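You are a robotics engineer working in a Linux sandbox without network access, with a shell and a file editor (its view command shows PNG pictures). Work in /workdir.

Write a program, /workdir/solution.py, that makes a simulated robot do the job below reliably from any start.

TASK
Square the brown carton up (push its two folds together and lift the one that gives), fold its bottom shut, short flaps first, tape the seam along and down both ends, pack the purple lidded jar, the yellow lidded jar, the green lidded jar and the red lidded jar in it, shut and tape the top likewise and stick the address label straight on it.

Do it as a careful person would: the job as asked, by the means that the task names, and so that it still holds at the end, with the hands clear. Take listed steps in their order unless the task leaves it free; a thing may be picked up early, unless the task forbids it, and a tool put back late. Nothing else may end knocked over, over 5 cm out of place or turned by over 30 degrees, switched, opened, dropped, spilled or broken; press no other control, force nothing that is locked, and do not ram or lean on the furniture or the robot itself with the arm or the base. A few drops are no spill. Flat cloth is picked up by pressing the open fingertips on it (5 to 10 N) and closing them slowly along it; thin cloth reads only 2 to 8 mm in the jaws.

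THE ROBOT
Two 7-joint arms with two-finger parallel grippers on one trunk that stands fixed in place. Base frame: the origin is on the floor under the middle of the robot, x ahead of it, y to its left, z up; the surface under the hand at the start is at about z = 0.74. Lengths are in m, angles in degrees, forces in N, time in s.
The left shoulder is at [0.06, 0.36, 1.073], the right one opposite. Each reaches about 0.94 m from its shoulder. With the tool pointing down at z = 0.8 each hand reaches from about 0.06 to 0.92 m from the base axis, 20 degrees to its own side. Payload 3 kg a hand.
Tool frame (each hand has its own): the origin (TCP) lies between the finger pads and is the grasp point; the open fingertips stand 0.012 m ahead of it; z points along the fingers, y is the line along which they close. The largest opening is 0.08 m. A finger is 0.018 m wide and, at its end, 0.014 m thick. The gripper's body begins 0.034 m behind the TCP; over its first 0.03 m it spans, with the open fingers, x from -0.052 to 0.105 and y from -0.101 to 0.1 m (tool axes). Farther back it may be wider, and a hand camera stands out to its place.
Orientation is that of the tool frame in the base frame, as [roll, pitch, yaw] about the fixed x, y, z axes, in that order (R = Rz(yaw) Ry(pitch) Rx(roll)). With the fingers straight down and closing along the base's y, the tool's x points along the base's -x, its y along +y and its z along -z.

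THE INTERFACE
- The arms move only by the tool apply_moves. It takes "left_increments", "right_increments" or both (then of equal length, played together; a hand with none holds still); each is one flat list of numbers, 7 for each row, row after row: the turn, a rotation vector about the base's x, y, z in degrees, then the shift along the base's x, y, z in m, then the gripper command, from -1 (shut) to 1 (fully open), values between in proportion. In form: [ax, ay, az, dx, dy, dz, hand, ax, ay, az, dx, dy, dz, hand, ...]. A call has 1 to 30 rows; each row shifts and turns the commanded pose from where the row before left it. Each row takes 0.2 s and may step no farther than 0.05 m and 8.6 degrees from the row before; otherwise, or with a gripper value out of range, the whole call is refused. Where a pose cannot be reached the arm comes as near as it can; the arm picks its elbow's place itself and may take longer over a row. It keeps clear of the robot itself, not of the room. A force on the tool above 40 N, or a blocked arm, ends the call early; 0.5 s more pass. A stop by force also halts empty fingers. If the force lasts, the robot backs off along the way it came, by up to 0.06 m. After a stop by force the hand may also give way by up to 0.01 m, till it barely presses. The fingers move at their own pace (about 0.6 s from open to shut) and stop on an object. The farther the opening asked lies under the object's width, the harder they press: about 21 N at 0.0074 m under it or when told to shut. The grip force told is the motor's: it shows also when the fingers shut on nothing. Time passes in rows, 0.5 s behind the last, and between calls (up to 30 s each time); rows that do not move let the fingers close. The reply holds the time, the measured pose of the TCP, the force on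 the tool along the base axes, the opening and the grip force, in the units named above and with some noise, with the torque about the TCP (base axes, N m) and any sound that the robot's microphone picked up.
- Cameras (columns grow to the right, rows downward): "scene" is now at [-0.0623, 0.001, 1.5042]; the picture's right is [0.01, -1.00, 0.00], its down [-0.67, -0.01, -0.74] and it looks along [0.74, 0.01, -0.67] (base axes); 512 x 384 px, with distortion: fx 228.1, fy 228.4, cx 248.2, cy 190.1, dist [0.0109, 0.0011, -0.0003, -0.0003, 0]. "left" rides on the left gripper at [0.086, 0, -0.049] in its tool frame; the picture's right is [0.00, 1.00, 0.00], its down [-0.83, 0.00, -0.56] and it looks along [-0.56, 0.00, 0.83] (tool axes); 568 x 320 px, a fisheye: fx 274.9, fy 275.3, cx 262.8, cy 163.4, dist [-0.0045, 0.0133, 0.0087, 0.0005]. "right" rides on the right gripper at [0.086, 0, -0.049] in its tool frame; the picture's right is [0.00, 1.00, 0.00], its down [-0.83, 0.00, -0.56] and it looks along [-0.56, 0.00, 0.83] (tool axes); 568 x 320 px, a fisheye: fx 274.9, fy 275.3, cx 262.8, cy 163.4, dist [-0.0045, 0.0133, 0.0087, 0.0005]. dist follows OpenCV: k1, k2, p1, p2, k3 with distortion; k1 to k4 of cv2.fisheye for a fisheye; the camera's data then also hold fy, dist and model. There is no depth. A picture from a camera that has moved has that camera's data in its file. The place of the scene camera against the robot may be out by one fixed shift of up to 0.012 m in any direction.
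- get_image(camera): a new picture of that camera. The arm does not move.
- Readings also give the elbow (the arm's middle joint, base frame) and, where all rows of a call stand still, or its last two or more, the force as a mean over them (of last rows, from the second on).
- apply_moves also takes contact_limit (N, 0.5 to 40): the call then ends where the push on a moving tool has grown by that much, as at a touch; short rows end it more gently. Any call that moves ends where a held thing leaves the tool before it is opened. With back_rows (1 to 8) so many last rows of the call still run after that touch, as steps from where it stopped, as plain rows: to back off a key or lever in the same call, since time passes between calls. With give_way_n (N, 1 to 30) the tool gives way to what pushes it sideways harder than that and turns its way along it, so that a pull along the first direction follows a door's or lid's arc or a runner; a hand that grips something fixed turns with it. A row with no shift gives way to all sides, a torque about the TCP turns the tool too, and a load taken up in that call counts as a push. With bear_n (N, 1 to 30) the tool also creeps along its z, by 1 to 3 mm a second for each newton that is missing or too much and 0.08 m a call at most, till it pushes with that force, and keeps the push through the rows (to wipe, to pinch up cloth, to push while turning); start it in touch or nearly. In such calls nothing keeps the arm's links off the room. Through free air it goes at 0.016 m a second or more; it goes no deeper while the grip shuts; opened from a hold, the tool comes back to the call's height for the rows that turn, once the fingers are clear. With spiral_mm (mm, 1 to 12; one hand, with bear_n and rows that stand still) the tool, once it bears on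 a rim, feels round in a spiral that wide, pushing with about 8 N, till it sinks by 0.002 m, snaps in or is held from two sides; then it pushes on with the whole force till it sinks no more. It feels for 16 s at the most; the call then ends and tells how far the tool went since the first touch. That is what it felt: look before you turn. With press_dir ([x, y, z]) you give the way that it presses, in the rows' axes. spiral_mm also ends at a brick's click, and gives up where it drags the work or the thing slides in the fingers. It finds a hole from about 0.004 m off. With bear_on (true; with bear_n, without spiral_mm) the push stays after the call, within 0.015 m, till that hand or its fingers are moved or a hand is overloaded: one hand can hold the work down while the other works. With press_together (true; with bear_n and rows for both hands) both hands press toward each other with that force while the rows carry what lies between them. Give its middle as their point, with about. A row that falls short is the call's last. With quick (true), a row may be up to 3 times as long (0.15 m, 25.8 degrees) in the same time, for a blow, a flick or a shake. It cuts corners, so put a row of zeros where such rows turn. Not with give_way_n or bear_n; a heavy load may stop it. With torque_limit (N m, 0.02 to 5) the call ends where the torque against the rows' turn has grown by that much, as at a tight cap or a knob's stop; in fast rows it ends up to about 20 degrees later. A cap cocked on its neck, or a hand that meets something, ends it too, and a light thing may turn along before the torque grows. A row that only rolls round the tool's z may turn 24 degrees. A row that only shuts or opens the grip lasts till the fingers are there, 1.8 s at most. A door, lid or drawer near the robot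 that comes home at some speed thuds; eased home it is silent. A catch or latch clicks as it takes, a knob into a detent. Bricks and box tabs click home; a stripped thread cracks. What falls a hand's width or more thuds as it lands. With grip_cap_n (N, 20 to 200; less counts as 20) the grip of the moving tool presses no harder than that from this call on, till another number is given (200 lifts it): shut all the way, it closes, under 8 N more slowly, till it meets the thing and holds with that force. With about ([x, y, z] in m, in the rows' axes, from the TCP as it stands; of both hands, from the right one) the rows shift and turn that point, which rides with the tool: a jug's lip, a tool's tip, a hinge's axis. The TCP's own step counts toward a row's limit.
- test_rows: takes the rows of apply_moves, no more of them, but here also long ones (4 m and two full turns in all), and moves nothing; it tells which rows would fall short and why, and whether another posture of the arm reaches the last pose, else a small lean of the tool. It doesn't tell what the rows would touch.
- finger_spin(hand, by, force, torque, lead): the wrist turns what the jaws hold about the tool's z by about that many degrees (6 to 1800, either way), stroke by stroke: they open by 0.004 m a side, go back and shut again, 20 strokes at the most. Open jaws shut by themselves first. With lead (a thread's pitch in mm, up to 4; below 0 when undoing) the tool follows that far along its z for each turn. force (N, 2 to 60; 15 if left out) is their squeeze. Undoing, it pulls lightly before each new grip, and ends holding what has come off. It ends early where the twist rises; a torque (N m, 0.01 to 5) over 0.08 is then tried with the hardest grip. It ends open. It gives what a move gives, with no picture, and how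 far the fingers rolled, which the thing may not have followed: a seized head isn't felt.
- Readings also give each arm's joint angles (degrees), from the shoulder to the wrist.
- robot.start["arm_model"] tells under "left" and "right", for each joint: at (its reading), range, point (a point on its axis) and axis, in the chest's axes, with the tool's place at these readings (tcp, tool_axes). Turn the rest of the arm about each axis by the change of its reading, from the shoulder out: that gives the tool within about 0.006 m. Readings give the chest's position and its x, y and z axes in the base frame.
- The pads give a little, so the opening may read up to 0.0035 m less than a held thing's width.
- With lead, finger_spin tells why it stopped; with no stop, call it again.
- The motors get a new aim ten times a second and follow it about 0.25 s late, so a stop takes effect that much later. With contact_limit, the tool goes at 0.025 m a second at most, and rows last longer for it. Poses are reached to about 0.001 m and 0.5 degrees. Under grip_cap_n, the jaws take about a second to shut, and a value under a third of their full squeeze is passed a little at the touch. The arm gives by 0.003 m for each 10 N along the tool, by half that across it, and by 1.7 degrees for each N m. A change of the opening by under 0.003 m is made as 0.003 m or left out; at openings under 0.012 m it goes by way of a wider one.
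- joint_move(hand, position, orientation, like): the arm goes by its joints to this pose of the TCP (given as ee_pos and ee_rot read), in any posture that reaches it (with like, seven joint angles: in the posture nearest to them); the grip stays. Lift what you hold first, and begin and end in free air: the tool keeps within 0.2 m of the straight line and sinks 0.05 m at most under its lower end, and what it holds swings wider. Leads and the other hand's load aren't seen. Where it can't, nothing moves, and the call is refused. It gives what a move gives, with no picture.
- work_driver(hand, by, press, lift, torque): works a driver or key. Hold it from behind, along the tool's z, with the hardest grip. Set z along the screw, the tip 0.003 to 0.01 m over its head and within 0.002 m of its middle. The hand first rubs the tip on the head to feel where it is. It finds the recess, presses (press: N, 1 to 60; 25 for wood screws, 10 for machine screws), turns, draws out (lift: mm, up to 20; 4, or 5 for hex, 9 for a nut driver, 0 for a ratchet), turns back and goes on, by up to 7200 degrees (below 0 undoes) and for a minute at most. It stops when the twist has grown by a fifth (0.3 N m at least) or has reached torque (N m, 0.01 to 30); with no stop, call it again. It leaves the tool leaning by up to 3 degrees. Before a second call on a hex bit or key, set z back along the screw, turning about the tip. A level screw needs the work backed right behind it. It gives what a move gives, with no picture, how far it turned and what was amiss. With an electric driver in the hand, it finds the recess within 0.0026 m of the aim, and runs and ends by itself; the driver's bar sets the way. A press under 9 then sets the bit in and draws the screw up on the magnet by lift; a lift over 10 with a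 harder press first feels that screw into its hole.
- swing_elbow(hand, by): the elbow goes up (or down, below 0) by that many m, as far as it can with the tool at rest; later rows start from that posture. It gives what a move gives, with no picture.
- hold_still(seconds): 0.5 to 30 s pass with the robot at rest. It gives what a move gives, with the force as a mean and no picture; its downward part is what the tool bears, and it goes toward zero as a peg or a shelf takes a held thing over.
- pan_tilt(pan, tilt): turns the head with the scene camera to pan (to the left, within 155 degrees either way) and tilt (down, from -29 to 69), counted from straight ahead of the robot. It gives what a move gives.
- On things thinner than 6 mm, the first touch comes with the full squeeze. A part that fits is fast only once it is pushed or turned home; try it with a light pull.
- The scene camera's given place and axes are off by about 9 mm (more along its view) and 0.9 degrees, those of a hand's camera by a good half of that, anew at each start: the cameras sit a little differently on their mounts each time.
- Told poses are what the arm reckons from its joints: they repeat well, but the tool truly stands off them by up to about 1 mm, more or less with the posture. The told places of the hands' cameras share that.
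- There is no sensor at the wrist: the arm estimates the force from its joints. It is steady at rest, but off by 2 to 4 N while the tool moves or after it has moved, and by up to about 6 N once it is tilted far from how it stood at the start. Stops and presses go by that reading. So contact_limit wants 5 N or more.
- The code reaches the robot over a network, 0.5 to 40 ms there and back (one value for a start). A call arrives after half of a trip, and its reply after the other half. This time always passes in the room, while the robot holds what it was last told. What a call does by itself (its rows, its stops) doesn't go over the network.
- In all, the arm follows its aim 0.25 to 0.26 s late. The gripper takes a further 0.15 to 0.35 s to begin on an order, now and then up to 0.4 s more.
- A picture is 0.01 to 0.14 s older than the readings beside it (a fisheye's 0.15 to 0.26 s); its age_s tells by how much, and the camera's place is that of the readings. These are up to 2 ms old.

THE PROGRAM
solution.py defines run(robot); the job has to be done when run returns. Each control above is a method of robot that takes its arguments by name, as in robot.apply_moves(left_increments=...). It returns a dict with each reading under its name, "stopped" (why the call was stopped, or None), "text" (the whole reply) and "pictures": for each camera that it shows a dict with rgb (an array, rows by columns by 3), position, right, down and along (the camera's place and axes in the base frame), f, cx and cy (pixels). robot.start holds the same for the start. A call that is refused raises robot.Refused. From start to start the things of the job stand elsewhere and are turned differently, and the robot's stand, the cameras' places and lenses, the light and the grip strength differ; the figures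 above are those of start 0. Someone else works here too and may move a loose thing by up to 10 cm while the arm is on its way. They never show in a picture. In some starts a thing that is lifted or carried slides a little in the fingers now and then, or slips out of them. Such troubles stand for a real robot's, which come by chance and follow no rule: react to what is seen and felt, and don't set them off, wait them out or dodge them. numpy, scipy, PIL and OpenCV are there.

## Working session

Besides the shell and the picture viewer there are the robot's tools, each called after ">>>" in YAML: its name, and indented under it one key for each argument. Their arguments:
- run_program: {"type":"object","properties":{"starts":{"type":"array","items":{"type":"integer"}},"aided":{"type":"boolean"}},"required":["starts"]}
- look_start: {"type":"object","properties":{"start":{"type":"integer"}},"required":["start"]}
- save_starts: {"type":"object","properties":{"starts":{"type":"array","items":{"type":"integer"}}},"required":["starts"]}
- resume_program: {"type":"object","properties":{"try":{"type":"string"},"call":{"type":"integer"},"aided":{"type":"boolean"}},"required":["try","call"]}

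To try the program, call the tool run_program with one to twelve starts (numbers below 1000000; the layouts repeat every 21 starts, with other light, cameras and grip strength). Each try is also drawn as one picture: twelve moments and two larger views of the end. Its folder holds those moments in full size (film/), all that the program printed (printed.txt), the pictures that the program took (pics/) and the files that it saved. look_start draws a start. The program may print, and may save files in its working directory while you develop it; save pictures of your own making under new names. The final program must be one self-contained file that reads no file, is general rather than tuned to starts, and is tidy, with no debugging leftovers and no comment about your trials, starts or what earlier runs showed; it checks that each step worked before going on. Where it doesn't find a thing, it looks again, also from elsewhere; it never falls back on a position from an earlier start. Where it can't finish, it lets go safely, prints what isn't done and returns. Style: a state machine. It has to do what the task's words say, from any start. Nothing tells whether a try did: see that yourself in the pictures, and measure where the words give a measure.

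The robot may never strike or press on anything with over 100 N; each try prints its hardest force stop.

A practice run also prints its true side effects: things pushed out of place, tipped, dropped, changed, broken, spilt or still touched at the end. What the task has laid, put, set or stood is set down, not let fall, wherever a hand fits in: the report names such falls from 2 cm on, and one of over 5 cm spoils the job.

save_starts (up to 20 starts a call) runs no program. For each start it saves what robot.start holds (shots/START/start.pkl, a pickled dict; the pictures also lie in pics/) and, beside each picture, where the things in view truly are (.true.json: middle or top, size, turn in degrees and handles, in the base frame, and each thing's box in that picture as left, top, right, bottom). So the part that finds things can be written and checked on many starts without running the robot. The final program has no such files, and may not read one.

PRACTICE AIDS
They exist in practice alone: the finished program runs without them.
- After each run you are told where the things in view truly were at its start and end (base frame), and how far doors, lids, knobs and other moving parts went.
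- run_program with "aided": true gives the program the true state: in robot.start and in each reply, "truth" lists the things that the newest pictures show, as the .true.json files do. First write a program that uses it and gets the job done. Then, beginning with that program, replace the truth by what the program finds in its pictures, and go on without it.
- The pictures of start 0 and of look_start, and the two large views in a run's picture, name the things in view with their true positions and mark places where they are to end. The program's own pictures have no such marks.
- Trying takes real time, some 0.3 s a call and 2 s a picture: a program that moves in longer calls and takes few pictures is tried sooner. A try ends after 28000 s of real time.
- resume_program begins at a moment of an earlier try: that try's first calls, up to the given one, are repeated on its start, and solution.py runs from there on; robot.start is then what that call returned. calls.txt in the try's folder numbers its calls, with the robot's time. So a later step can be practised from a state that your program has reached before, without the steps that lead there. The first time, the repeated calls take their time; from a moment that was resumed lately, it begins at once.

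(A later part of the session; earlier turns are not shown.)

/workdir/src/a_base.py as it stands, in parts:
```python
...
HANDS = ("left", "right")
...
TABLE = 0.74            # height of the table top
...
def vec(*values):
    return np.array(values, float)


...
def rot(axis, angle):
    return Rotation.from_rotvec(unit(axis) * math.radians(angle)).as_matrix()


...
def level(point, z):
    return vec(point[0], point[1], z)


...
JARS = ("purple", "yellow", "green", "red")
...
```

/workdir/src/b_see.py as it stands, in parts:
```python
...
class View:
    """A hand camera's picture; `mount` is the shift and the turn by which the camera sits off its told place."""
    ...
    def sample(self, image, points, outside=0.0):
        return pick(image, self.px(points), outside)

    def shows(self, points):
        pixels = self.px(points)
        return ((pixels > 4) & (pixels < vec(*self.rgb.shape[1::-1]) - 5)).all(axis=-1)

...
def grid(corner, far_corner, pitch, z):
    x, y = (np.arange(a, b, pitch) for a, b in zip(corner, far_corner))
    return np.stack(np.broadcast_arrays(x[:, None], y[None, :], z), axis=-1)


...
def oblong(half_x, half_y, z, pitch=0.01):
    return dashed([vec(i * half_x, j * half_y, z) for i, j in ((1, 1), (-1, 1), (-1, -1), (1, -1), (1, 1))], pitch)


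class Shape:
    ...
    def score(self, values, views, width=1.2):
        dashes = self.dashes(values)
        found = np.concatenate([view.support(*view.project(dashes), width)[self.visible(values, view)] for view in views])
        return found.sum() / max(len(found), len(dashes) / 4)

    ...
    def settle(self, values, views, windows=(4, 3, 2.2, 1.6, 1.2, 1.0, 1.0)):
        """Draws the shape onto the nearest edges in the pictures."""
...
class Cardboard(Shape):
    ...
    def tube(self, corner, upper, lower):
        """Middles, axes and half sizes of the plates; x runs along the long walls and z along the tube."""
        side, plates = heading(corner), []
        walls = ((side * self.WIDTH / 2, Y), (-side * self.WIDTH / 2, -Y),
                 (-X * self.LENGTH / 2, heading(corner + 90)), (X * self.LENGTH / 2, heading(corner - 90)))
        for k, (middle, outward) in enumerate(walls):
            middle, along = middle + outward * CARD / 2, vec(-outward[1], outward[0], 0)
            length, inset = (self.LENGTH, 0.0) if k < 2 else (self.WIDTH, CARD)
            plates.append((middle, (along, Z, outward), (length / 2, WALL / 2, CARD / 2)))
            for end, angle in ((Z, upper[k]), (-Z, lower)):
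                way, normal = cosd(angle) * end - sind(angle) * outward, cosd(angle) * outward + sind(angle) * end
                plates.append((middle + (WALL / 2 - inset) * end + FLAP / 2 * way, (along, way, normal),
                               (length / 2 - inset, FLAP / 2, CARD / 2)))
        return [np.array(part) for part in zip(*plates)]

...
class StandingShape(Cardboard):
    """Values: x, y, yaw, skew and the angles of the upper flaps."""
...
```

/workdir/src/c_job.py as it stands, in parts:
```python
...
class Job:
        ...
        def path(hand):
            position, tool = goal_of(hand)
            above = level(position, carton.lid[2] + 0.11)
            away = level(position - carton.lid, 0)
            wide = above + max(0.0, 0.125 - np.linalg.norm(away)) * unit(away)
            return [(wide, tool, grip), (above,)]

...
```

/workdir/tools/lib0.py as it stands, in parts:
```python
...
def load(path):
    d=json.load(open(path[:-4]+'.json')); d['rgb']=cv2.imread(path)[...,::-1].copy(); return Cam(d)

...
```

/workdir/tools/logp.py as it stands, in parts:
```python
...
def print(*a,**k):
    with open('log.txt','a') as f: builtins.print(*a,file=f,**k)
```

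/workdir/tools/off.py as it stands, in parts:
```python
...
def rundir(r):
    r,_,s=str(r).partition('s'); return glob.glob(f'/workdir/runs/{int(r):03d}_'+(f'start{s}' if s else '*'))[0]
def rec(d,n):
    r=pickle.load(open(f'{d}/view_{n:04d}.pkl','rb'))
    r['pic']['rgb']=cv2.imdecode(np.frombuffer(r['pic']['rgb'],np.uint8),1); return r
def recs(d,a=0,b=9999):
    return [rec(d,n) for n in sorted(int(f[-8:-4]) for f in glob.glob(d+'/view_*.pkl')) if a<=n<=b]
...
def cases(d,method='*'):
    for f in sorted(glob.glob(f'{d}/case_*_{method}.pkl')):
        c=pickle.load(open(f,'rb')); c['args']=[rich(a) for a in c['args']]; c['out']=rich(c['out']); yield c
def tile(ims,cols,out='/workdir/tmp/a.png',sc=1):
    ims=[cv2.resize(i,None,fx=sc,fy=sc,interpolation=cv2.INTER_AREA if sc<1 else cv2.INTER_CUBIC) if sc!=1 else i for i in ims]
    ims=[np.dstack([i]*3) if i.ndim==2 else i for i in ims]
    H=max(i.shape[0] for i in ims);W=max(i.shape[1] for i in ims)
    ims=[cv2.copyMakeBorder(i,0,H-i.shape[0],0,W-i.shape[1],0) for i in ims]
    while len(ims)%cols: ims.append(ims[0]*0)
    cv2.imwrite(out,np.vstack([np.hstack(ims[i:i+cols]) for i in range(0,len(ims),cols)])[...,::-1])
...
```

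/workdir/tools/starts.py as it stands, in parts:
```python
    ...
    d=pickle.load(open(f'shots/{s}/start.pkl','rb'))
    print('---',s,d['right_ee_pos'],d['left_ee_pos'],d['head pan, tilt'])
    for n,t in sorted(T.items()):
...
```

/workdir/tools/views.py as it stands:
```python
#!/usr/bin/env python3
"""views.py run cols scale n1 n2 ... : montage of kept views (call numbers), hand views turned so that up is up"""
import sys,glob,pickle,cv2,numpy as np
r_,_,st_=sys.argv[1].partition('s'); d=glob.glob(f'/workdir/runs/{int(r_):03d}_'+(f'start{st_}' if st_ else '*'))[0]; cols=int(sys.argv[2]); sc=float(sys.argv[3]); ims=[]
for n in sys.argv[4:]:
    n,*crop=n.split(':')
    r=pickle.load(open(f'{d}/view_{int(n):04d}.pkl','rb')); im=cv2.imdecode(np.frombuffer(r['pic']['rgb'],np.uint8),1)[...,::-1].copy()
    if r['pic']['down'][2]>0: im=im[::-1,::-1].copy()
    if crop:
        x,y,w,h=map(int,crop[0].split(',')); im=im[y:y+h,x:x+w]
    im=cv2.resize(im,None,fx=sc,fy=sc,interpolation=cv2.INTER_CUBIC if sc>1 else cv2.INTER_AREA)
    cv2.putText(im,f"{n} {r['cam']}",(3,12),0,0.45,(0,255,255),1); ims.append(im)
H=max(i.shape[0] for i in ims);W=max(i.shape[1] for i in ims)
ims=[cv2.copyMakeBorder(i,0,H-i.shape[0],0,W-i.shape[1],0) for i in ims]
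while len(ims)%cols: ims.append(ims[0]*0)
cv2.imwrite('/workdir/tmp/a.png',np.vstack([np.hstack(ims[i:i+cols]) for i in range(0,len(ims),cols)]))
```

View /workdir/tmp/a.png

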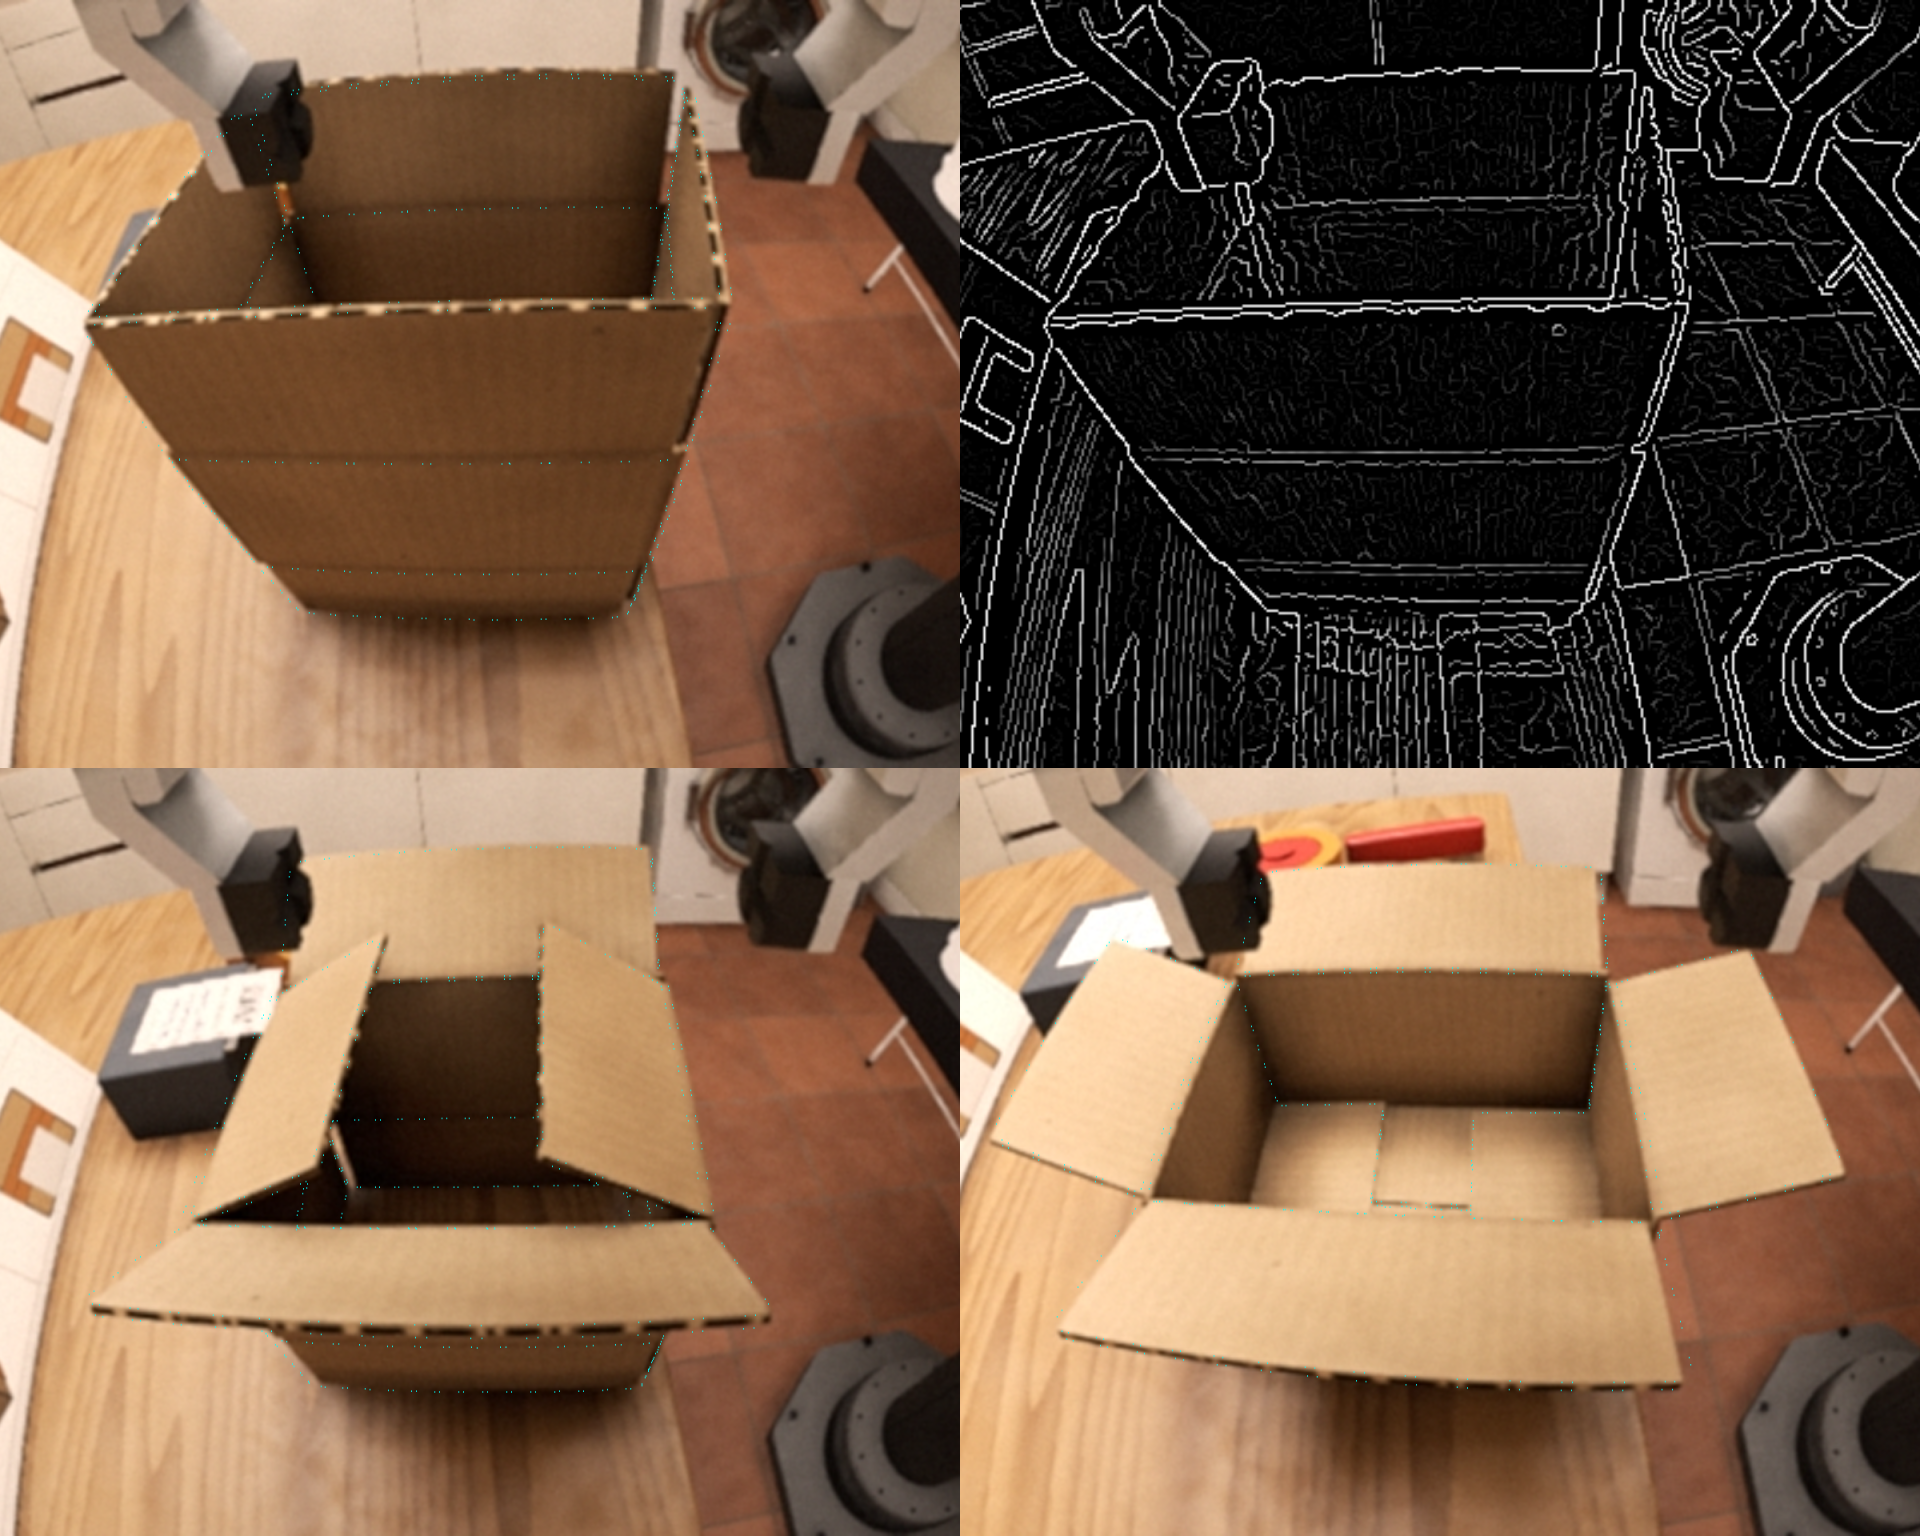

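```bash
cd /workdir; cat > tmp/v3.py <<'E'
import sys; sys.path.insert(0,'/workdir/tools')
from off import *
M=pickle.load(open('/workdir/tmp/mounts.pkl','rb'))
class Free(StandingShape):
    leeway=StandingShape.leeway+(0.01,)*6
    def plates(s,v):
        m,a,h=StandingShape.plates(s,v[:8]); m=m+Z*v[8]
        for k in range(4):
            for j in (1,2):
                i=3*k+j; h[i,0]+=v[9 if k<2 else 10]; e=v[11 if k<2 else 12]; h[i,1]+=e/2; m[i]+=a[i,1]*e/2
        h[:,2]+=v[13]/2
        return m,a,h
    def dashes(s,v):
        m,a,h=s.plates(v)
        if s.own is None:
            s.own=[np.concatenate([oblong(x, y, z, 0.014), oblong(x, y, -z, 0.014)])/vec(x,y,z) for x, y, z in h]
        return np.concatenate([(o*hh)@t+mm for o,t,mm,hh in zip(s.own,a,m,h)])
for r in ('58s1','58s2','58s3'):
  d=rundir(r); E=[]
  for c in cases(d,'carton'):
    views=[View(x['pic'],M[r,x['cam']]) for x in recs(d,c['first'],c['last']) if x['cam']!='scene']
    t=c['out']; S=Free(t.upright); v=vec(*t.lid[:2],t.yaw,t.skew,*[t.flaps[k] for k in ('left','right','near','far')],*[0]*6)
    w=S.settle(S.settle(v,views),views); e=(w-v)*vec(1000,1000,1,1,1,1,1,1,*[1000]*6); E.append(e)
    if r=='58s2': print(c['first'],e.round(1),round(S.score(w,views),2))
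  print(r,np.median(E,axis=0).round(1))
E
python3 tmp/v3.py
```

```text
58s1 [ 0.1 -0.5  0.2 -0.   1.   1.1 -1.  -0.2  0.8 -2.1  1.1  2.   0.8 -3.1]
72 [-0.6 -1.2  0.2  0.2  0.7  2.2 -0.3  1.8  3.2 -2.4  1.  -0.  -0.3 -3.2] 0.48
86 [-0.6 -0.7 -0.   0.1  0.1 -0.   0.5  0.6  2.2 -3.3  0.7  1.   0.3 -1.2] 0.52
99 [-0.5 -0.5 -0.1 -0.   1.1  0.8 -0.5 -0.2  2.  -2.8  0.3  1.3  1.7 -2.9] 0.52
129 [-0.6 -0.5  0.   0.2  1.8  1.9 -3.6 -3.8  1.3 -2.2  3.8  2.7 -0.4 -3.6] 0.58
189 [ -0.6  -0.6   0.1   0.2 -17.4 -17.4   0.    0.    1.9  -4.1   0.5   5.    0.1  -3.6] 0.56
198 [ -0.6  -0.7   0.1   0.3 -17.2 -17.3   0.    0.    1.7  -3.5  -0.8   5.   -0.   -3.6] 0.55
219 [-0.7 -1.1  0.1  0.2 -0.1  1.8  0.3  1.  -0.9 -1.9  2.3  3.6  3.5 -3.6] 0.49
233 [-0.2 -0.8 -0.1  0.4  1.1  1.3 -0.5  0.8  1.  -2.8  1.6  0.6  1.2 -3. ] 0.58
247 [-0.2 -0.5  0.   0.1  0.8  1.1  1.5  1.1  1.1 -2.7  0.2  0.4  0.2 -1.9] 0.58
271 [-0.4 -0.2 -0.2  0.1  0.8  0.7  1.3  1.2  0.9 -3.4  0.   0.3 -0.2 -0.9] 0.56
295 [-0.6 -0.6  0.1 -0.1  0.7  0.8  1.1  0.7  1.1 -3.4 -0.   0.3 -0.1 -1. ] 0.55
319 [-0.8 -0.6  0.1 -0.1  0.7  0.6  1.   0.7  1.2 -3.4 -0.1  0.3 -0.2 -0.8] 0.52
343 [-0.9 -0.7  0.   0.1  0.2  0.3  0.7  0.6  1.  -3.4 -0.4  0.4 -0.1  0. ] 0.51
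355 [-0.5 -0.8 -0.   0.4  1.   1.3  2.3  4.2  1.2 -2.9  1.9  0.3 11.8 -2.5] 0.52
368 [-0.4 -0.8  0.   0.5  1.1  1.5 -1.4 -0.9  0.9 -2.6  0.2  0.5  4.4 -3. ] 0.49
398 [-0.8 -0.5  0.   0.1  1.6  1.6 -3.4 -1.8  0.2 -2.8  3.1  1.9  1.3 -3.6] 0.59
456 [ -0.5  -0.6   0.1  -0.1 -11.9 -12.3  -0.    0.1   0.8  -3.9  -0.   -8.3   0.   -3.6] 0.55
465 [ -0.5  -0.7   0.1  -0.3 -11.8 -12.6   0.   -0.    0.8  -3.3  -0.   -8.1  -0.   -3.6] 0.54
504 [ -1.   -0.9   0.1  -0.2  16.7 -10.6  -4.4  -5.9   1.2  -0.6   4.8   2.1   0.4  -3.6] 0.49
58s2 [-0.6 -0.7  0.   0.1  0.7  0.8  0.   0.6  1.1 -2.9  0.3  0.5  0.1 -3. ]
58s3 [-0.7 -0.4  0.1  0.2  0.5  0.7 -0.1  0.  -0.  -2.2  1.3  3.1  0.8 -3.6]
```

```bash
cd /workdir; sed -i 's/length, inset = (self.LENGTH, 0.0) if k < 2 else (self.WIDTH, CARD)/length, inset = (self.LENGTH, 0.0) if k < 2 else (self.WIDTH, CARD)/; s/(length \/ 2 - inset, FLAP \/ 2, CARD \/ 2)/(length \/ 2 - CARD, FLAP \/ 2, CARD \/ 2)/' src/b_see.py
cat > tmp/v4.py <<'E'
import sys; sys.path.insert(0,'/workdir/tools')
from off import *
M=pickle.load(open('/workdir/tmp/mounts.pkl','rb'))
r='58s2'; d=rundir(r); ims=[]
for n,z in ((8,0.795),(16,0.795),(143,0.795),(12,0.785),(16,0.785),(143,0.785)):
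    x=rec(d,n); v=View(x['pic'],M[r,'right']); t=[t for t in rec(d,4)['truth'] if 'gun' in t['name']][0]
    G=grid((-0.09,-0.18),(0.09,0.18),0.0005,0)[...,[1,0,2]]*vec(1,-1,1)
    im=v.sample(v.rgb,G@rot(Z,t['yaw']).T+level(t['centre'],z))
    for i in range(0,im.shape[1],40): im[::4,i]=(0,255,255)
    for i in range(20,im.shape[0],40): im[i,::4]=(0,255,255)
    ims.append(im)
tile(ims,2)
E
python3 tmp/v4.py; cp tmp/a.png tmp/b.png; ls runs/058_start1/view* | tail -6; python3 tools/views.py 58s1 3 1 $(ls runs/058_start1/view* | tail -6 | sed 's/.*view_0*//; s/.pkl//'); tail -22 runs/058_start1/log.txt | cut -c1-220
```

```text
runs/058_start1/view_0156.pkl
runs/058_start1/view_0159.pkl
runs/058_start1/view_0160.pkl
runs/058_start1/view_0162.pkl
runs/058_start1/view_0163.pkl
runs/058_start1/view_0164.pkl
    job.work()
    ~~~~~~~~^^
  File "solution.py", line 294, in work
    self.state = self.recover(trouble)
                 ~~~~~~~~~~~~^^^^^^^^^
  File "solution.py", line 308, in recover
    raise trouble
  File "solution.py", line 292, in work
    self.state = self.step()
                 ~~~~~~~~~^^
  File "solution.py", line 1057, in stepped
    return step()
  File "solution.py", line 297, in step
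    return getattr(self, self.state)()
           ~~~~~~~~~~~~~~~~~~~~~~~~~^^
  File "solution.py", line 558, in take_gun
    arms.go(right=(hold + 0.1 * Z, tool, opening(0.05)))
    ~~~~~~~^^^^^^^^^^^^^^^^^^^^^^^^^^^^^^^^^^^^^^^^^^^^^
  File "solution.py", line 141, in go
    raise Setback(reply["stopped"] or f"the {short[0]} hand fell short of its aim")
<run_path>.Setback: the right hand fell short of its aim
```

View /workdir/tmp/b.png

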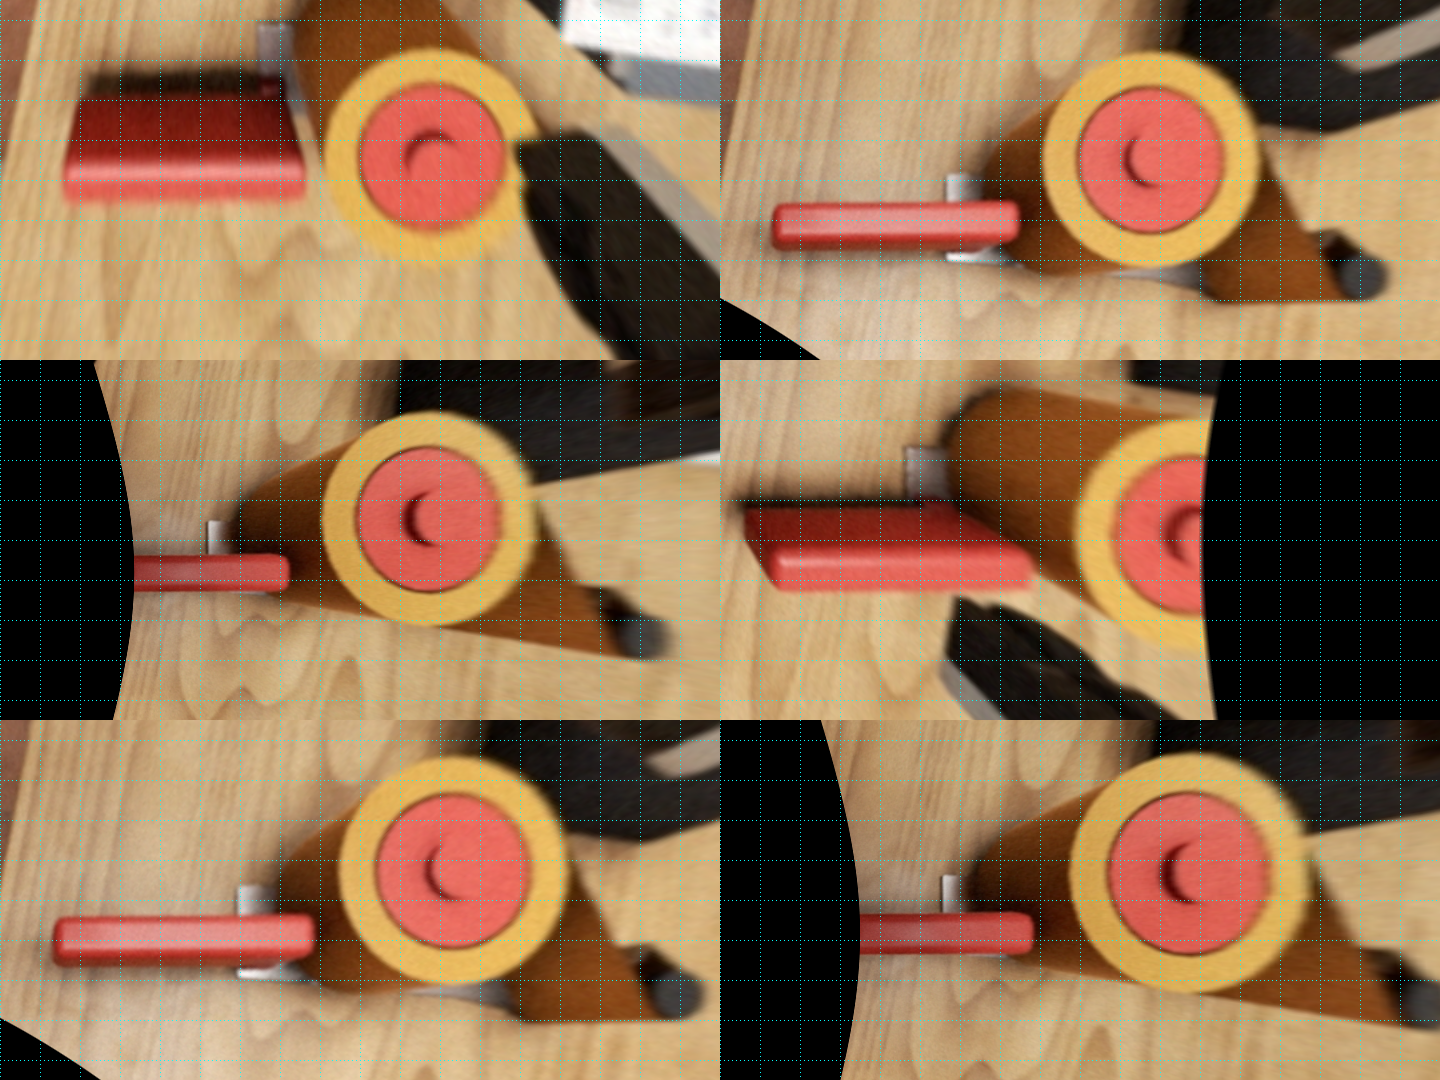

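View /workdir/tmp/a.png

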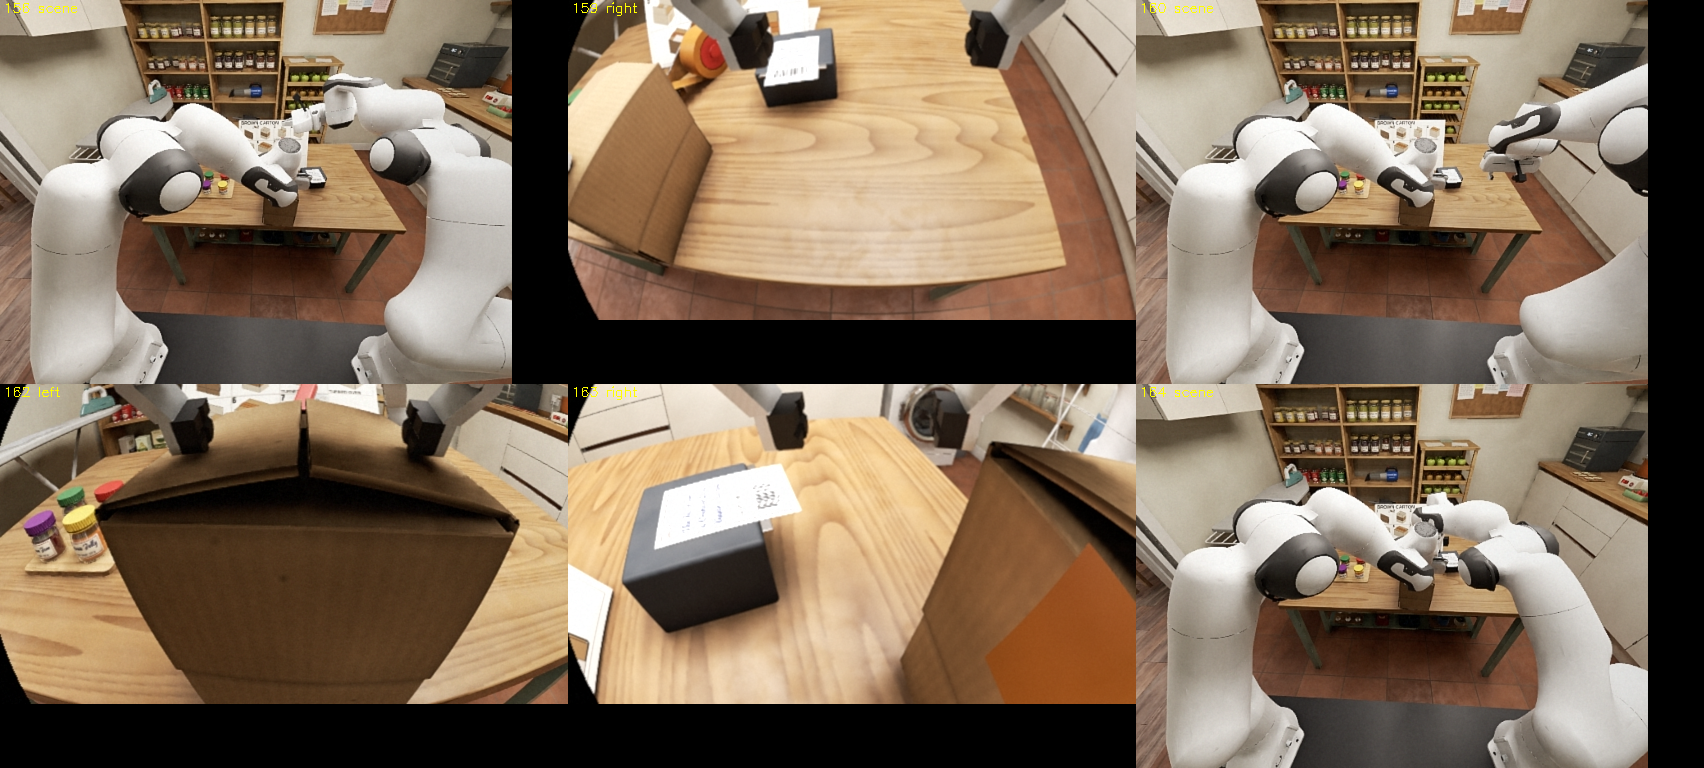

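```bash
cd /workdir; cat > tmp/v5.py <<'E'
import sys,json; sys.path.insert(0,'/workdir/tools')
from off import *
from collections import defaultdict
D=defaultdict(list)
def hsv(c): return cv2.cvtColor(np.float32(c).reshape(1,1,3)/255,cv2.COLOR_RGB2HSV)[0,0]
for s in range(24):
    st=pickle.load(open(f'/workdir/shots/{s}/start.pkl','rb'))
    T={}
    for f in glob.glob(f'/workdir/shots/{s}/**/*.true.json',recursive=True):
        T.update({t['name']:t for t in json.load(open(f))['things']})
    for h in HANDS:
        v=View(st['pictures'][h],np.zeros(6)); G=grid((0.58,-0.6),(0.68,0.5),0.01,TABLE).reshape(-1,3); G=G[v.shows(G)&(np.linalg.norm(G-v.eye,axis=1)<0.7)]
        if len(G)<20: continue
        tab=np.median(v.sample(v.rgb,G),axis=0); D['table'].append((hsv(tab),hsv(tab)))
        gain=vec(200,150,95)/tab; gain/=gain.mean()
        spots={c:level(T[c+' lidded jar']['centre'],0.814) for c in JARS if c+' lidded jar' in T}
        if 'red tape gun' in T:
            t=T['red tape gun']; spots['hub']=level(t['centre'],0.795)+rot(Z,t['yaw'])@vec(0.036,0.0115+0.025,0); spots['roll']=level(t['centre'],0.795)+rot(Z,t['yaw'])@vec(0.036-0.045,0.0115,0)
        spots['carton']=level(T['brown carton']['centre'],0.75)
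        for k,p in spots.items():
            if v.shows(p) and np.linalg.norm(p-v.eye)<0.62:
                c=v.sample(cv2.blur(v.rgb,(3,3)),p[None])[0]
                if c.max()>70 and np.ptp(c)>35: D[k].append((hsv(c),hsv(c*gain)))
for k,L in D.items():
    L=np.array(L); L[...,0]=(L[...,0]+60)%360-60; L[...,1:]*=100
    print(k,len(L),'raw',np.percentile(L[:,0],[0,10,50,90,100],axis=0).T.round(0).tolist(),'\n      bal',np.percentile(L[:,1],[0,10,50,90,100],axis=0).T.round(0).tolist())
E
python3 tmp/v5.py
```

```text
Traceback (most recent call last):
  File "/workdir/tmp/v5.py", line 19, in <module>
    spots['carton']=level(T['brown carton']['centre'],0.75)
                          ~^^^^^^^^^^^^^^^^
KeyError: 'brown carton'
```

```bash
cd /workdir; sed -i "s/        spots\['carton'\]=level/        if 'brown carton' in T: spots['carton']=level/" tmp/v5.py; python3 tmp/v5.py
```

```text
table 48 raw [[29.0, 32.0, 35.0, 37.0, 41.0], [22.0, 28.0, 36.0, 41.0, 43.0], [68.0, 73.0, 80.0, 89.0, 97.0]] 
      bal [[29.0, 32.0, 35.0, 37.0, 41.0], [22.0, 28.0, 36.0, 41.0, 43.0], [68.0, 73.0, 80.0, 89.0, 97.0]]
yellow 42 raw [[46.0, 49.0, 53.0, 60.0, 61.0], [22.0, 31.0, 43.0, 48.0, 55.0], [79.0, 88.0, 96.0, 100.0, 100.0]] 
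      bal [[37.0, 41.0, 43.0, 47.0, 49.0], [42.0, 52.0, 57.0, 61.0, 64.0], [90.0, 99.0, 111.0, 117.0, 121.0]]
hub 9 raw [[3.0, 3.0, 5.0, 13.0, 27.0], [57.0, 57.0, 61.0, 68.0, 80.0], [54.0, 76.0, 89.0, 98.0, 99.0]] 
      bal [[4.0, 7.0, 9.0, 14.0, 25.0], [68.0, 70.0, 71.0, 74.0, 84.0], [60.0, 86.0, 102.0, 107.0, 113.0]]
roll 11 raw [[27.0, 28.0, 39.0, 40.0, 41.0], [57.0, 57.0, 58.0, 63.0, 63.0], [75.0, 82.0, 88.0, 98.0, 99.0]] 
      bal [[25.0, 26.0, 34.0, 35.0, 35.0], [68.0, 68.0, 69.0, 72.0, 74.0], [85.0, 91.0, 103.0, 112.0, 113.0]]
carton 34 raw [[32.0, 34.0, 38.0, 41.0, 45.0], [19.0, 27.0, 33.0, 39.0, 43.0], [71.0, 77.0, 85.0, 95.0, 100.0]] 
      bal [[32.0, 32.0, 33.0, 34.0, 35.0], [44.0, 48.0, 50.0, 53.0, 53.0], [78.0, 87.0, 97.0, 110.0, 119.0]]
purple 34 raw [[-60.0, -56.0, 290.0, 297.0, 299.0], [27.0, 38.0, 53.0, 56.0, 58.0], [42.0, 57.0, 65.0, 77.0, 82.0]] 
      bal [[-43.0, -41.0, -32.0, -14.0, 27.0], [40.0, 48.0, 57.0, 59.0, 60.0], [44.0, 60.0, 74.0, 86.0, 101.0]]
green 24 raw [[44.0, 105.0, 122.0, 131.0, 134.0], [34.0, 34.0, 38.0, 41.0, 43.0], [55.0, 58.0, 65.0, 73.0, 79.0]] 
      bal [[39.0, 80.0, 97.0, 102.0, 103.0], [42.0, 43.0, 47.0, 48.0, 53.0], [55.0, 60.0, 66.0, 75.0, 79.0]]
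red 34 raw [[2.0, 4.0, 5.0, 9.0, 26.0], [39.0, 58.0, 64.0, 69.0, 71.0], [75.0, 80.0, 89.0, 99.0, 100.0]] 
      bal [[6.0, 7.0, 9.0, 12.0, 24.0], [61.0, 71.0, 74.0, 76.0, 77.0], [82.0, 89.0, 104.0, 115.0, 119.0]]
```

```bash
cd /workdir; cat > tmp/v6.py <<'E'
import sys; sys.path.insert(0,'/workdir/tools')
from off import *
M=pickle.load(open('/workdir/tmp/mounts.pkl','rb'))
r='58s2'; d=rundir(r); ims=[]
for n,c in ((255,'purple'),(255,'yellow'),(279,'yellow'),(303,'green'),(327,'red'),(252,'purple'),(252,'yellow'),(7,'yellow')):
    x=rec(d,n); v=View(x['pic'],M[r,'left']); t=[t for t in rec(d,3)['truth'] if c in t['name'] and 'jar' in t['name']][0]
    G=grid((-0.05,-0.07),(0.05,0.05),0.00033,0)[...,[1,0,2]]*vec(1,-1,1)
    im=v.sample(v.rgb,G+level(t['centre'],0.814)); cv2.circle(im,(212,151),int(0.026/0.00033),(0,255,255),1); ims.append(im)
for n in (470,475,20,8):
    x=rec(d,n); v=View(x['pic'],M[r,'right']); t=[t for t in rec(d,3)['truth'] if 'address' in t['name']][0]
    G=grid((-0.075,-0.09),(0.075,0.09),0.0005,0)[...,[1,0,2]]*vec(1,-1,1)
    im=v.sample(v.rgb,G@rot(Z,t['yaw']+90).T+level(t['centre'],0.815)); cv2.rectangle(im,(180-114,150-76),(180+114,150+76),(0,255,255),1); ims.append(im)
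tile(ims,4)
E
python3 tmp/v6.py
```

```text
(no output)
```

View /workdir/tmp/a.png

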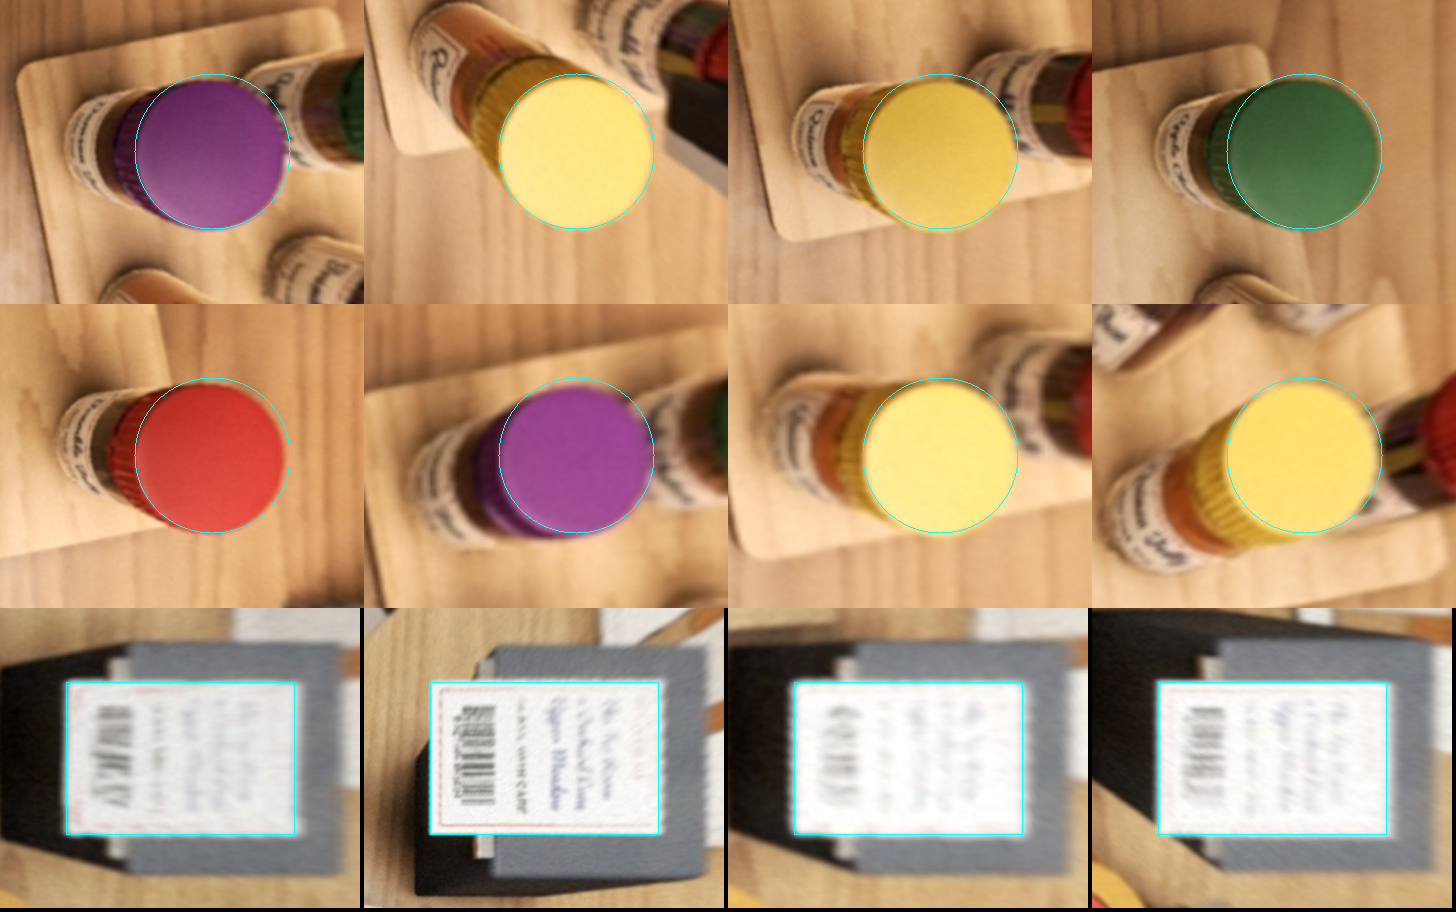

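```bash
cd /workdir; cat > tmp/v7.py <<'E'
import sys,json; sys.path.insert(0,'/workdir/tools')
from off import *
def edge(views,y0,y1):
    G=grid((0.45,y0),(0.66,y1),0.001,TABLE)[:,::10]; tot=0
    for v in views:
        lab=v.sample(cv2.cvtColor(v.rgb.astype(np.float32)/255,cv2.COLOR_RGB2Lab),G,np.nan)
        st=np.linalg.norm(lab[4:]-lab[:-4],axis=2); tot=tot+np.nansum(np.minimum(st,20),axis=1)
    k=np.argmax(tot); return round(G[k+2,0,0],3)
for s in range(24):
    st=pickle.load(open(f'/workdir/shots/{s}/start.pkl','rb')); V=[View(st['pictures'][h],np.zeros(6)) for h in HANDS]
    print(s,[edge(V,a,b) for a,b in ((0.2,0.5),(-0.15,0.15),(-0.5,-0.2))],np.round(st['left_ee_pos'],2),np.round(st['right_ee_pos'],2),end=' | ' if s%2==0 else '\n')
M=pickle.load(open('/workdir/tmp/mounts.pkl','rb'))
for r in ('58s1','58s2','58s3'):
    V=[View(x['pic'],M[r,x['cam']]) for x in recs(rundir(r),0,20)]
    print(r,[edge(V,a,b) for a,b in ((0.2,0.5),(-0.15,0.15),(-0.5,-0.2))])
E
python3 tmp/v7.py
```

```text
0 [np.float64(0.554), np.float64(0.547), np.float64(0.547)] [0.33 0.68 1.06] [ 0.61 -0.23  1.09] | 1 [np.float64(0.551), np.float64(0.55), np.float64(0.552)] [0.33 0.68 1.06] [ 0.51 -0.2   1.02]
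2 [np.float64(0.558), np.float64(0.55), np.float64(0.547)] [0.61 0.34 1.04] [ 0.57 -0.23  1.03] | 3 [np.float64(0.552), np.float64(0.556), np.float64(0.595)] [0.33 0.68 1.04] [ 0.68 -0.14  1.06]
4 [np.float64(0.549), np.float64(0.55), np.float64(0.549)] [0.47 0.29 1.09] [ 0.58 -0.16  1.02] | 5 [np.float64(0.55), np.float64(0.547), np.float64(0.547)] [0.42 0.3  1.03] [ 0.59 -0.21  1.  ]
6 [np.float64(0.549), np.float64(0.591), np.float64(0.551)] [0.5  0.35 1.05] [ 0.63 -0.2   1.05] | 7 [np.float64(0.544), np.float64(0.548), np.float64(0.553)] [0.58 0.34 1.03] [ 0.58 -0.14  1.05]
8 [np.float64(0.546), np.float64(0.548), np.float64(0.551)] [0.33 0.69 1.05] [ 0.57 -0.1   0.99] | 9 [np.float64(0.543), np.float64(0.542), np.float64(0.542)] [0.5  0.3  1.05] [ 0.53 -0.15  1.05]
10 [np.float64(0.548), np.float64(0.548), np.float64(0.547)] [0.59 0.3  1.02] [ 0.5 -0.2  1. ] | 11 [np.float64(0.558), np.float64(0.552), np.float64(0.549)] [0.49 0.25 1.08] [ 0.58 -0.23  1.04]
12 [np.float64(0.552), np.float64(0.551), np.float64(0.551)] [0.48 0.27 1.09] [ 0.55 -0.13  1.03] | 13 [np.float64(0.548), np.float64(0.548), np.float64(0.545)] [0.5  0.35 1.08] [ 0.57 -0.1   1.08]
14 [np.float64(0.551), np.float64(0.549), np.float64(0.548)] [0.62 0.31 1.02] [ 0.66 -0.13  1.  ] | 15 [np.float64(0.552), np.float64(0.553), np.float64(0.554)] [0.56 0.33 1.  ] [ 0.57 -0.16  1.04]
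16 [np.float64(0.542), np.float64(0.557), np.float64(0.555)] [0.48 0.29 1.07] [ 0.61 -0.13  0.99] | 17 [np.float64(0.547), np.float64(0.545), np.float64(0.545)] [0.59 0.35 1.02] [ 0.54 -0.11  1.02]
18 [np.float64(0.548), np.float64(0.544), np.float64(0.556)] [0.5  0.29 1.03] [ 0.61 -0.15  1.05] | 19 [np.float64(0.548), np.float64(0.551), np.float64(0.557)] [0.58 0.37 1.09] [ 0.53 -0.19  1.09]
20 [np.float64(0.557), np.float64(0.556), np.float64(0.556)] [0.33 0.68 1.03] [ 0.51 -0.11  1.  ] | 21 [np.float64(0.547), np.float64(0.546), np.float64(0.542)] [0.43 0.3  1.09] [ 0.5  -0.16  1.03]
22 [np.float64(0.557), np.float64(0.554), np.float64(0.556)] [0.46 0.27 1.07] [ 0.52 -0.18  1.  ] | 23 [np.float64(0.547), np.float64(0.624), np.float64(0.559)] [0.33 0.68 0.99] [ 0.66 -0.13  1.02]
58s1 [np.float64(0.55), np.float64(0.551), np.float64(0.552)]
58s2 [np.float64(0.551), np.float64(0.551), np.float64(0.552)]
58s3 [np.float64(0.55), np.float64(0.55), np.float64(0.551)]
```

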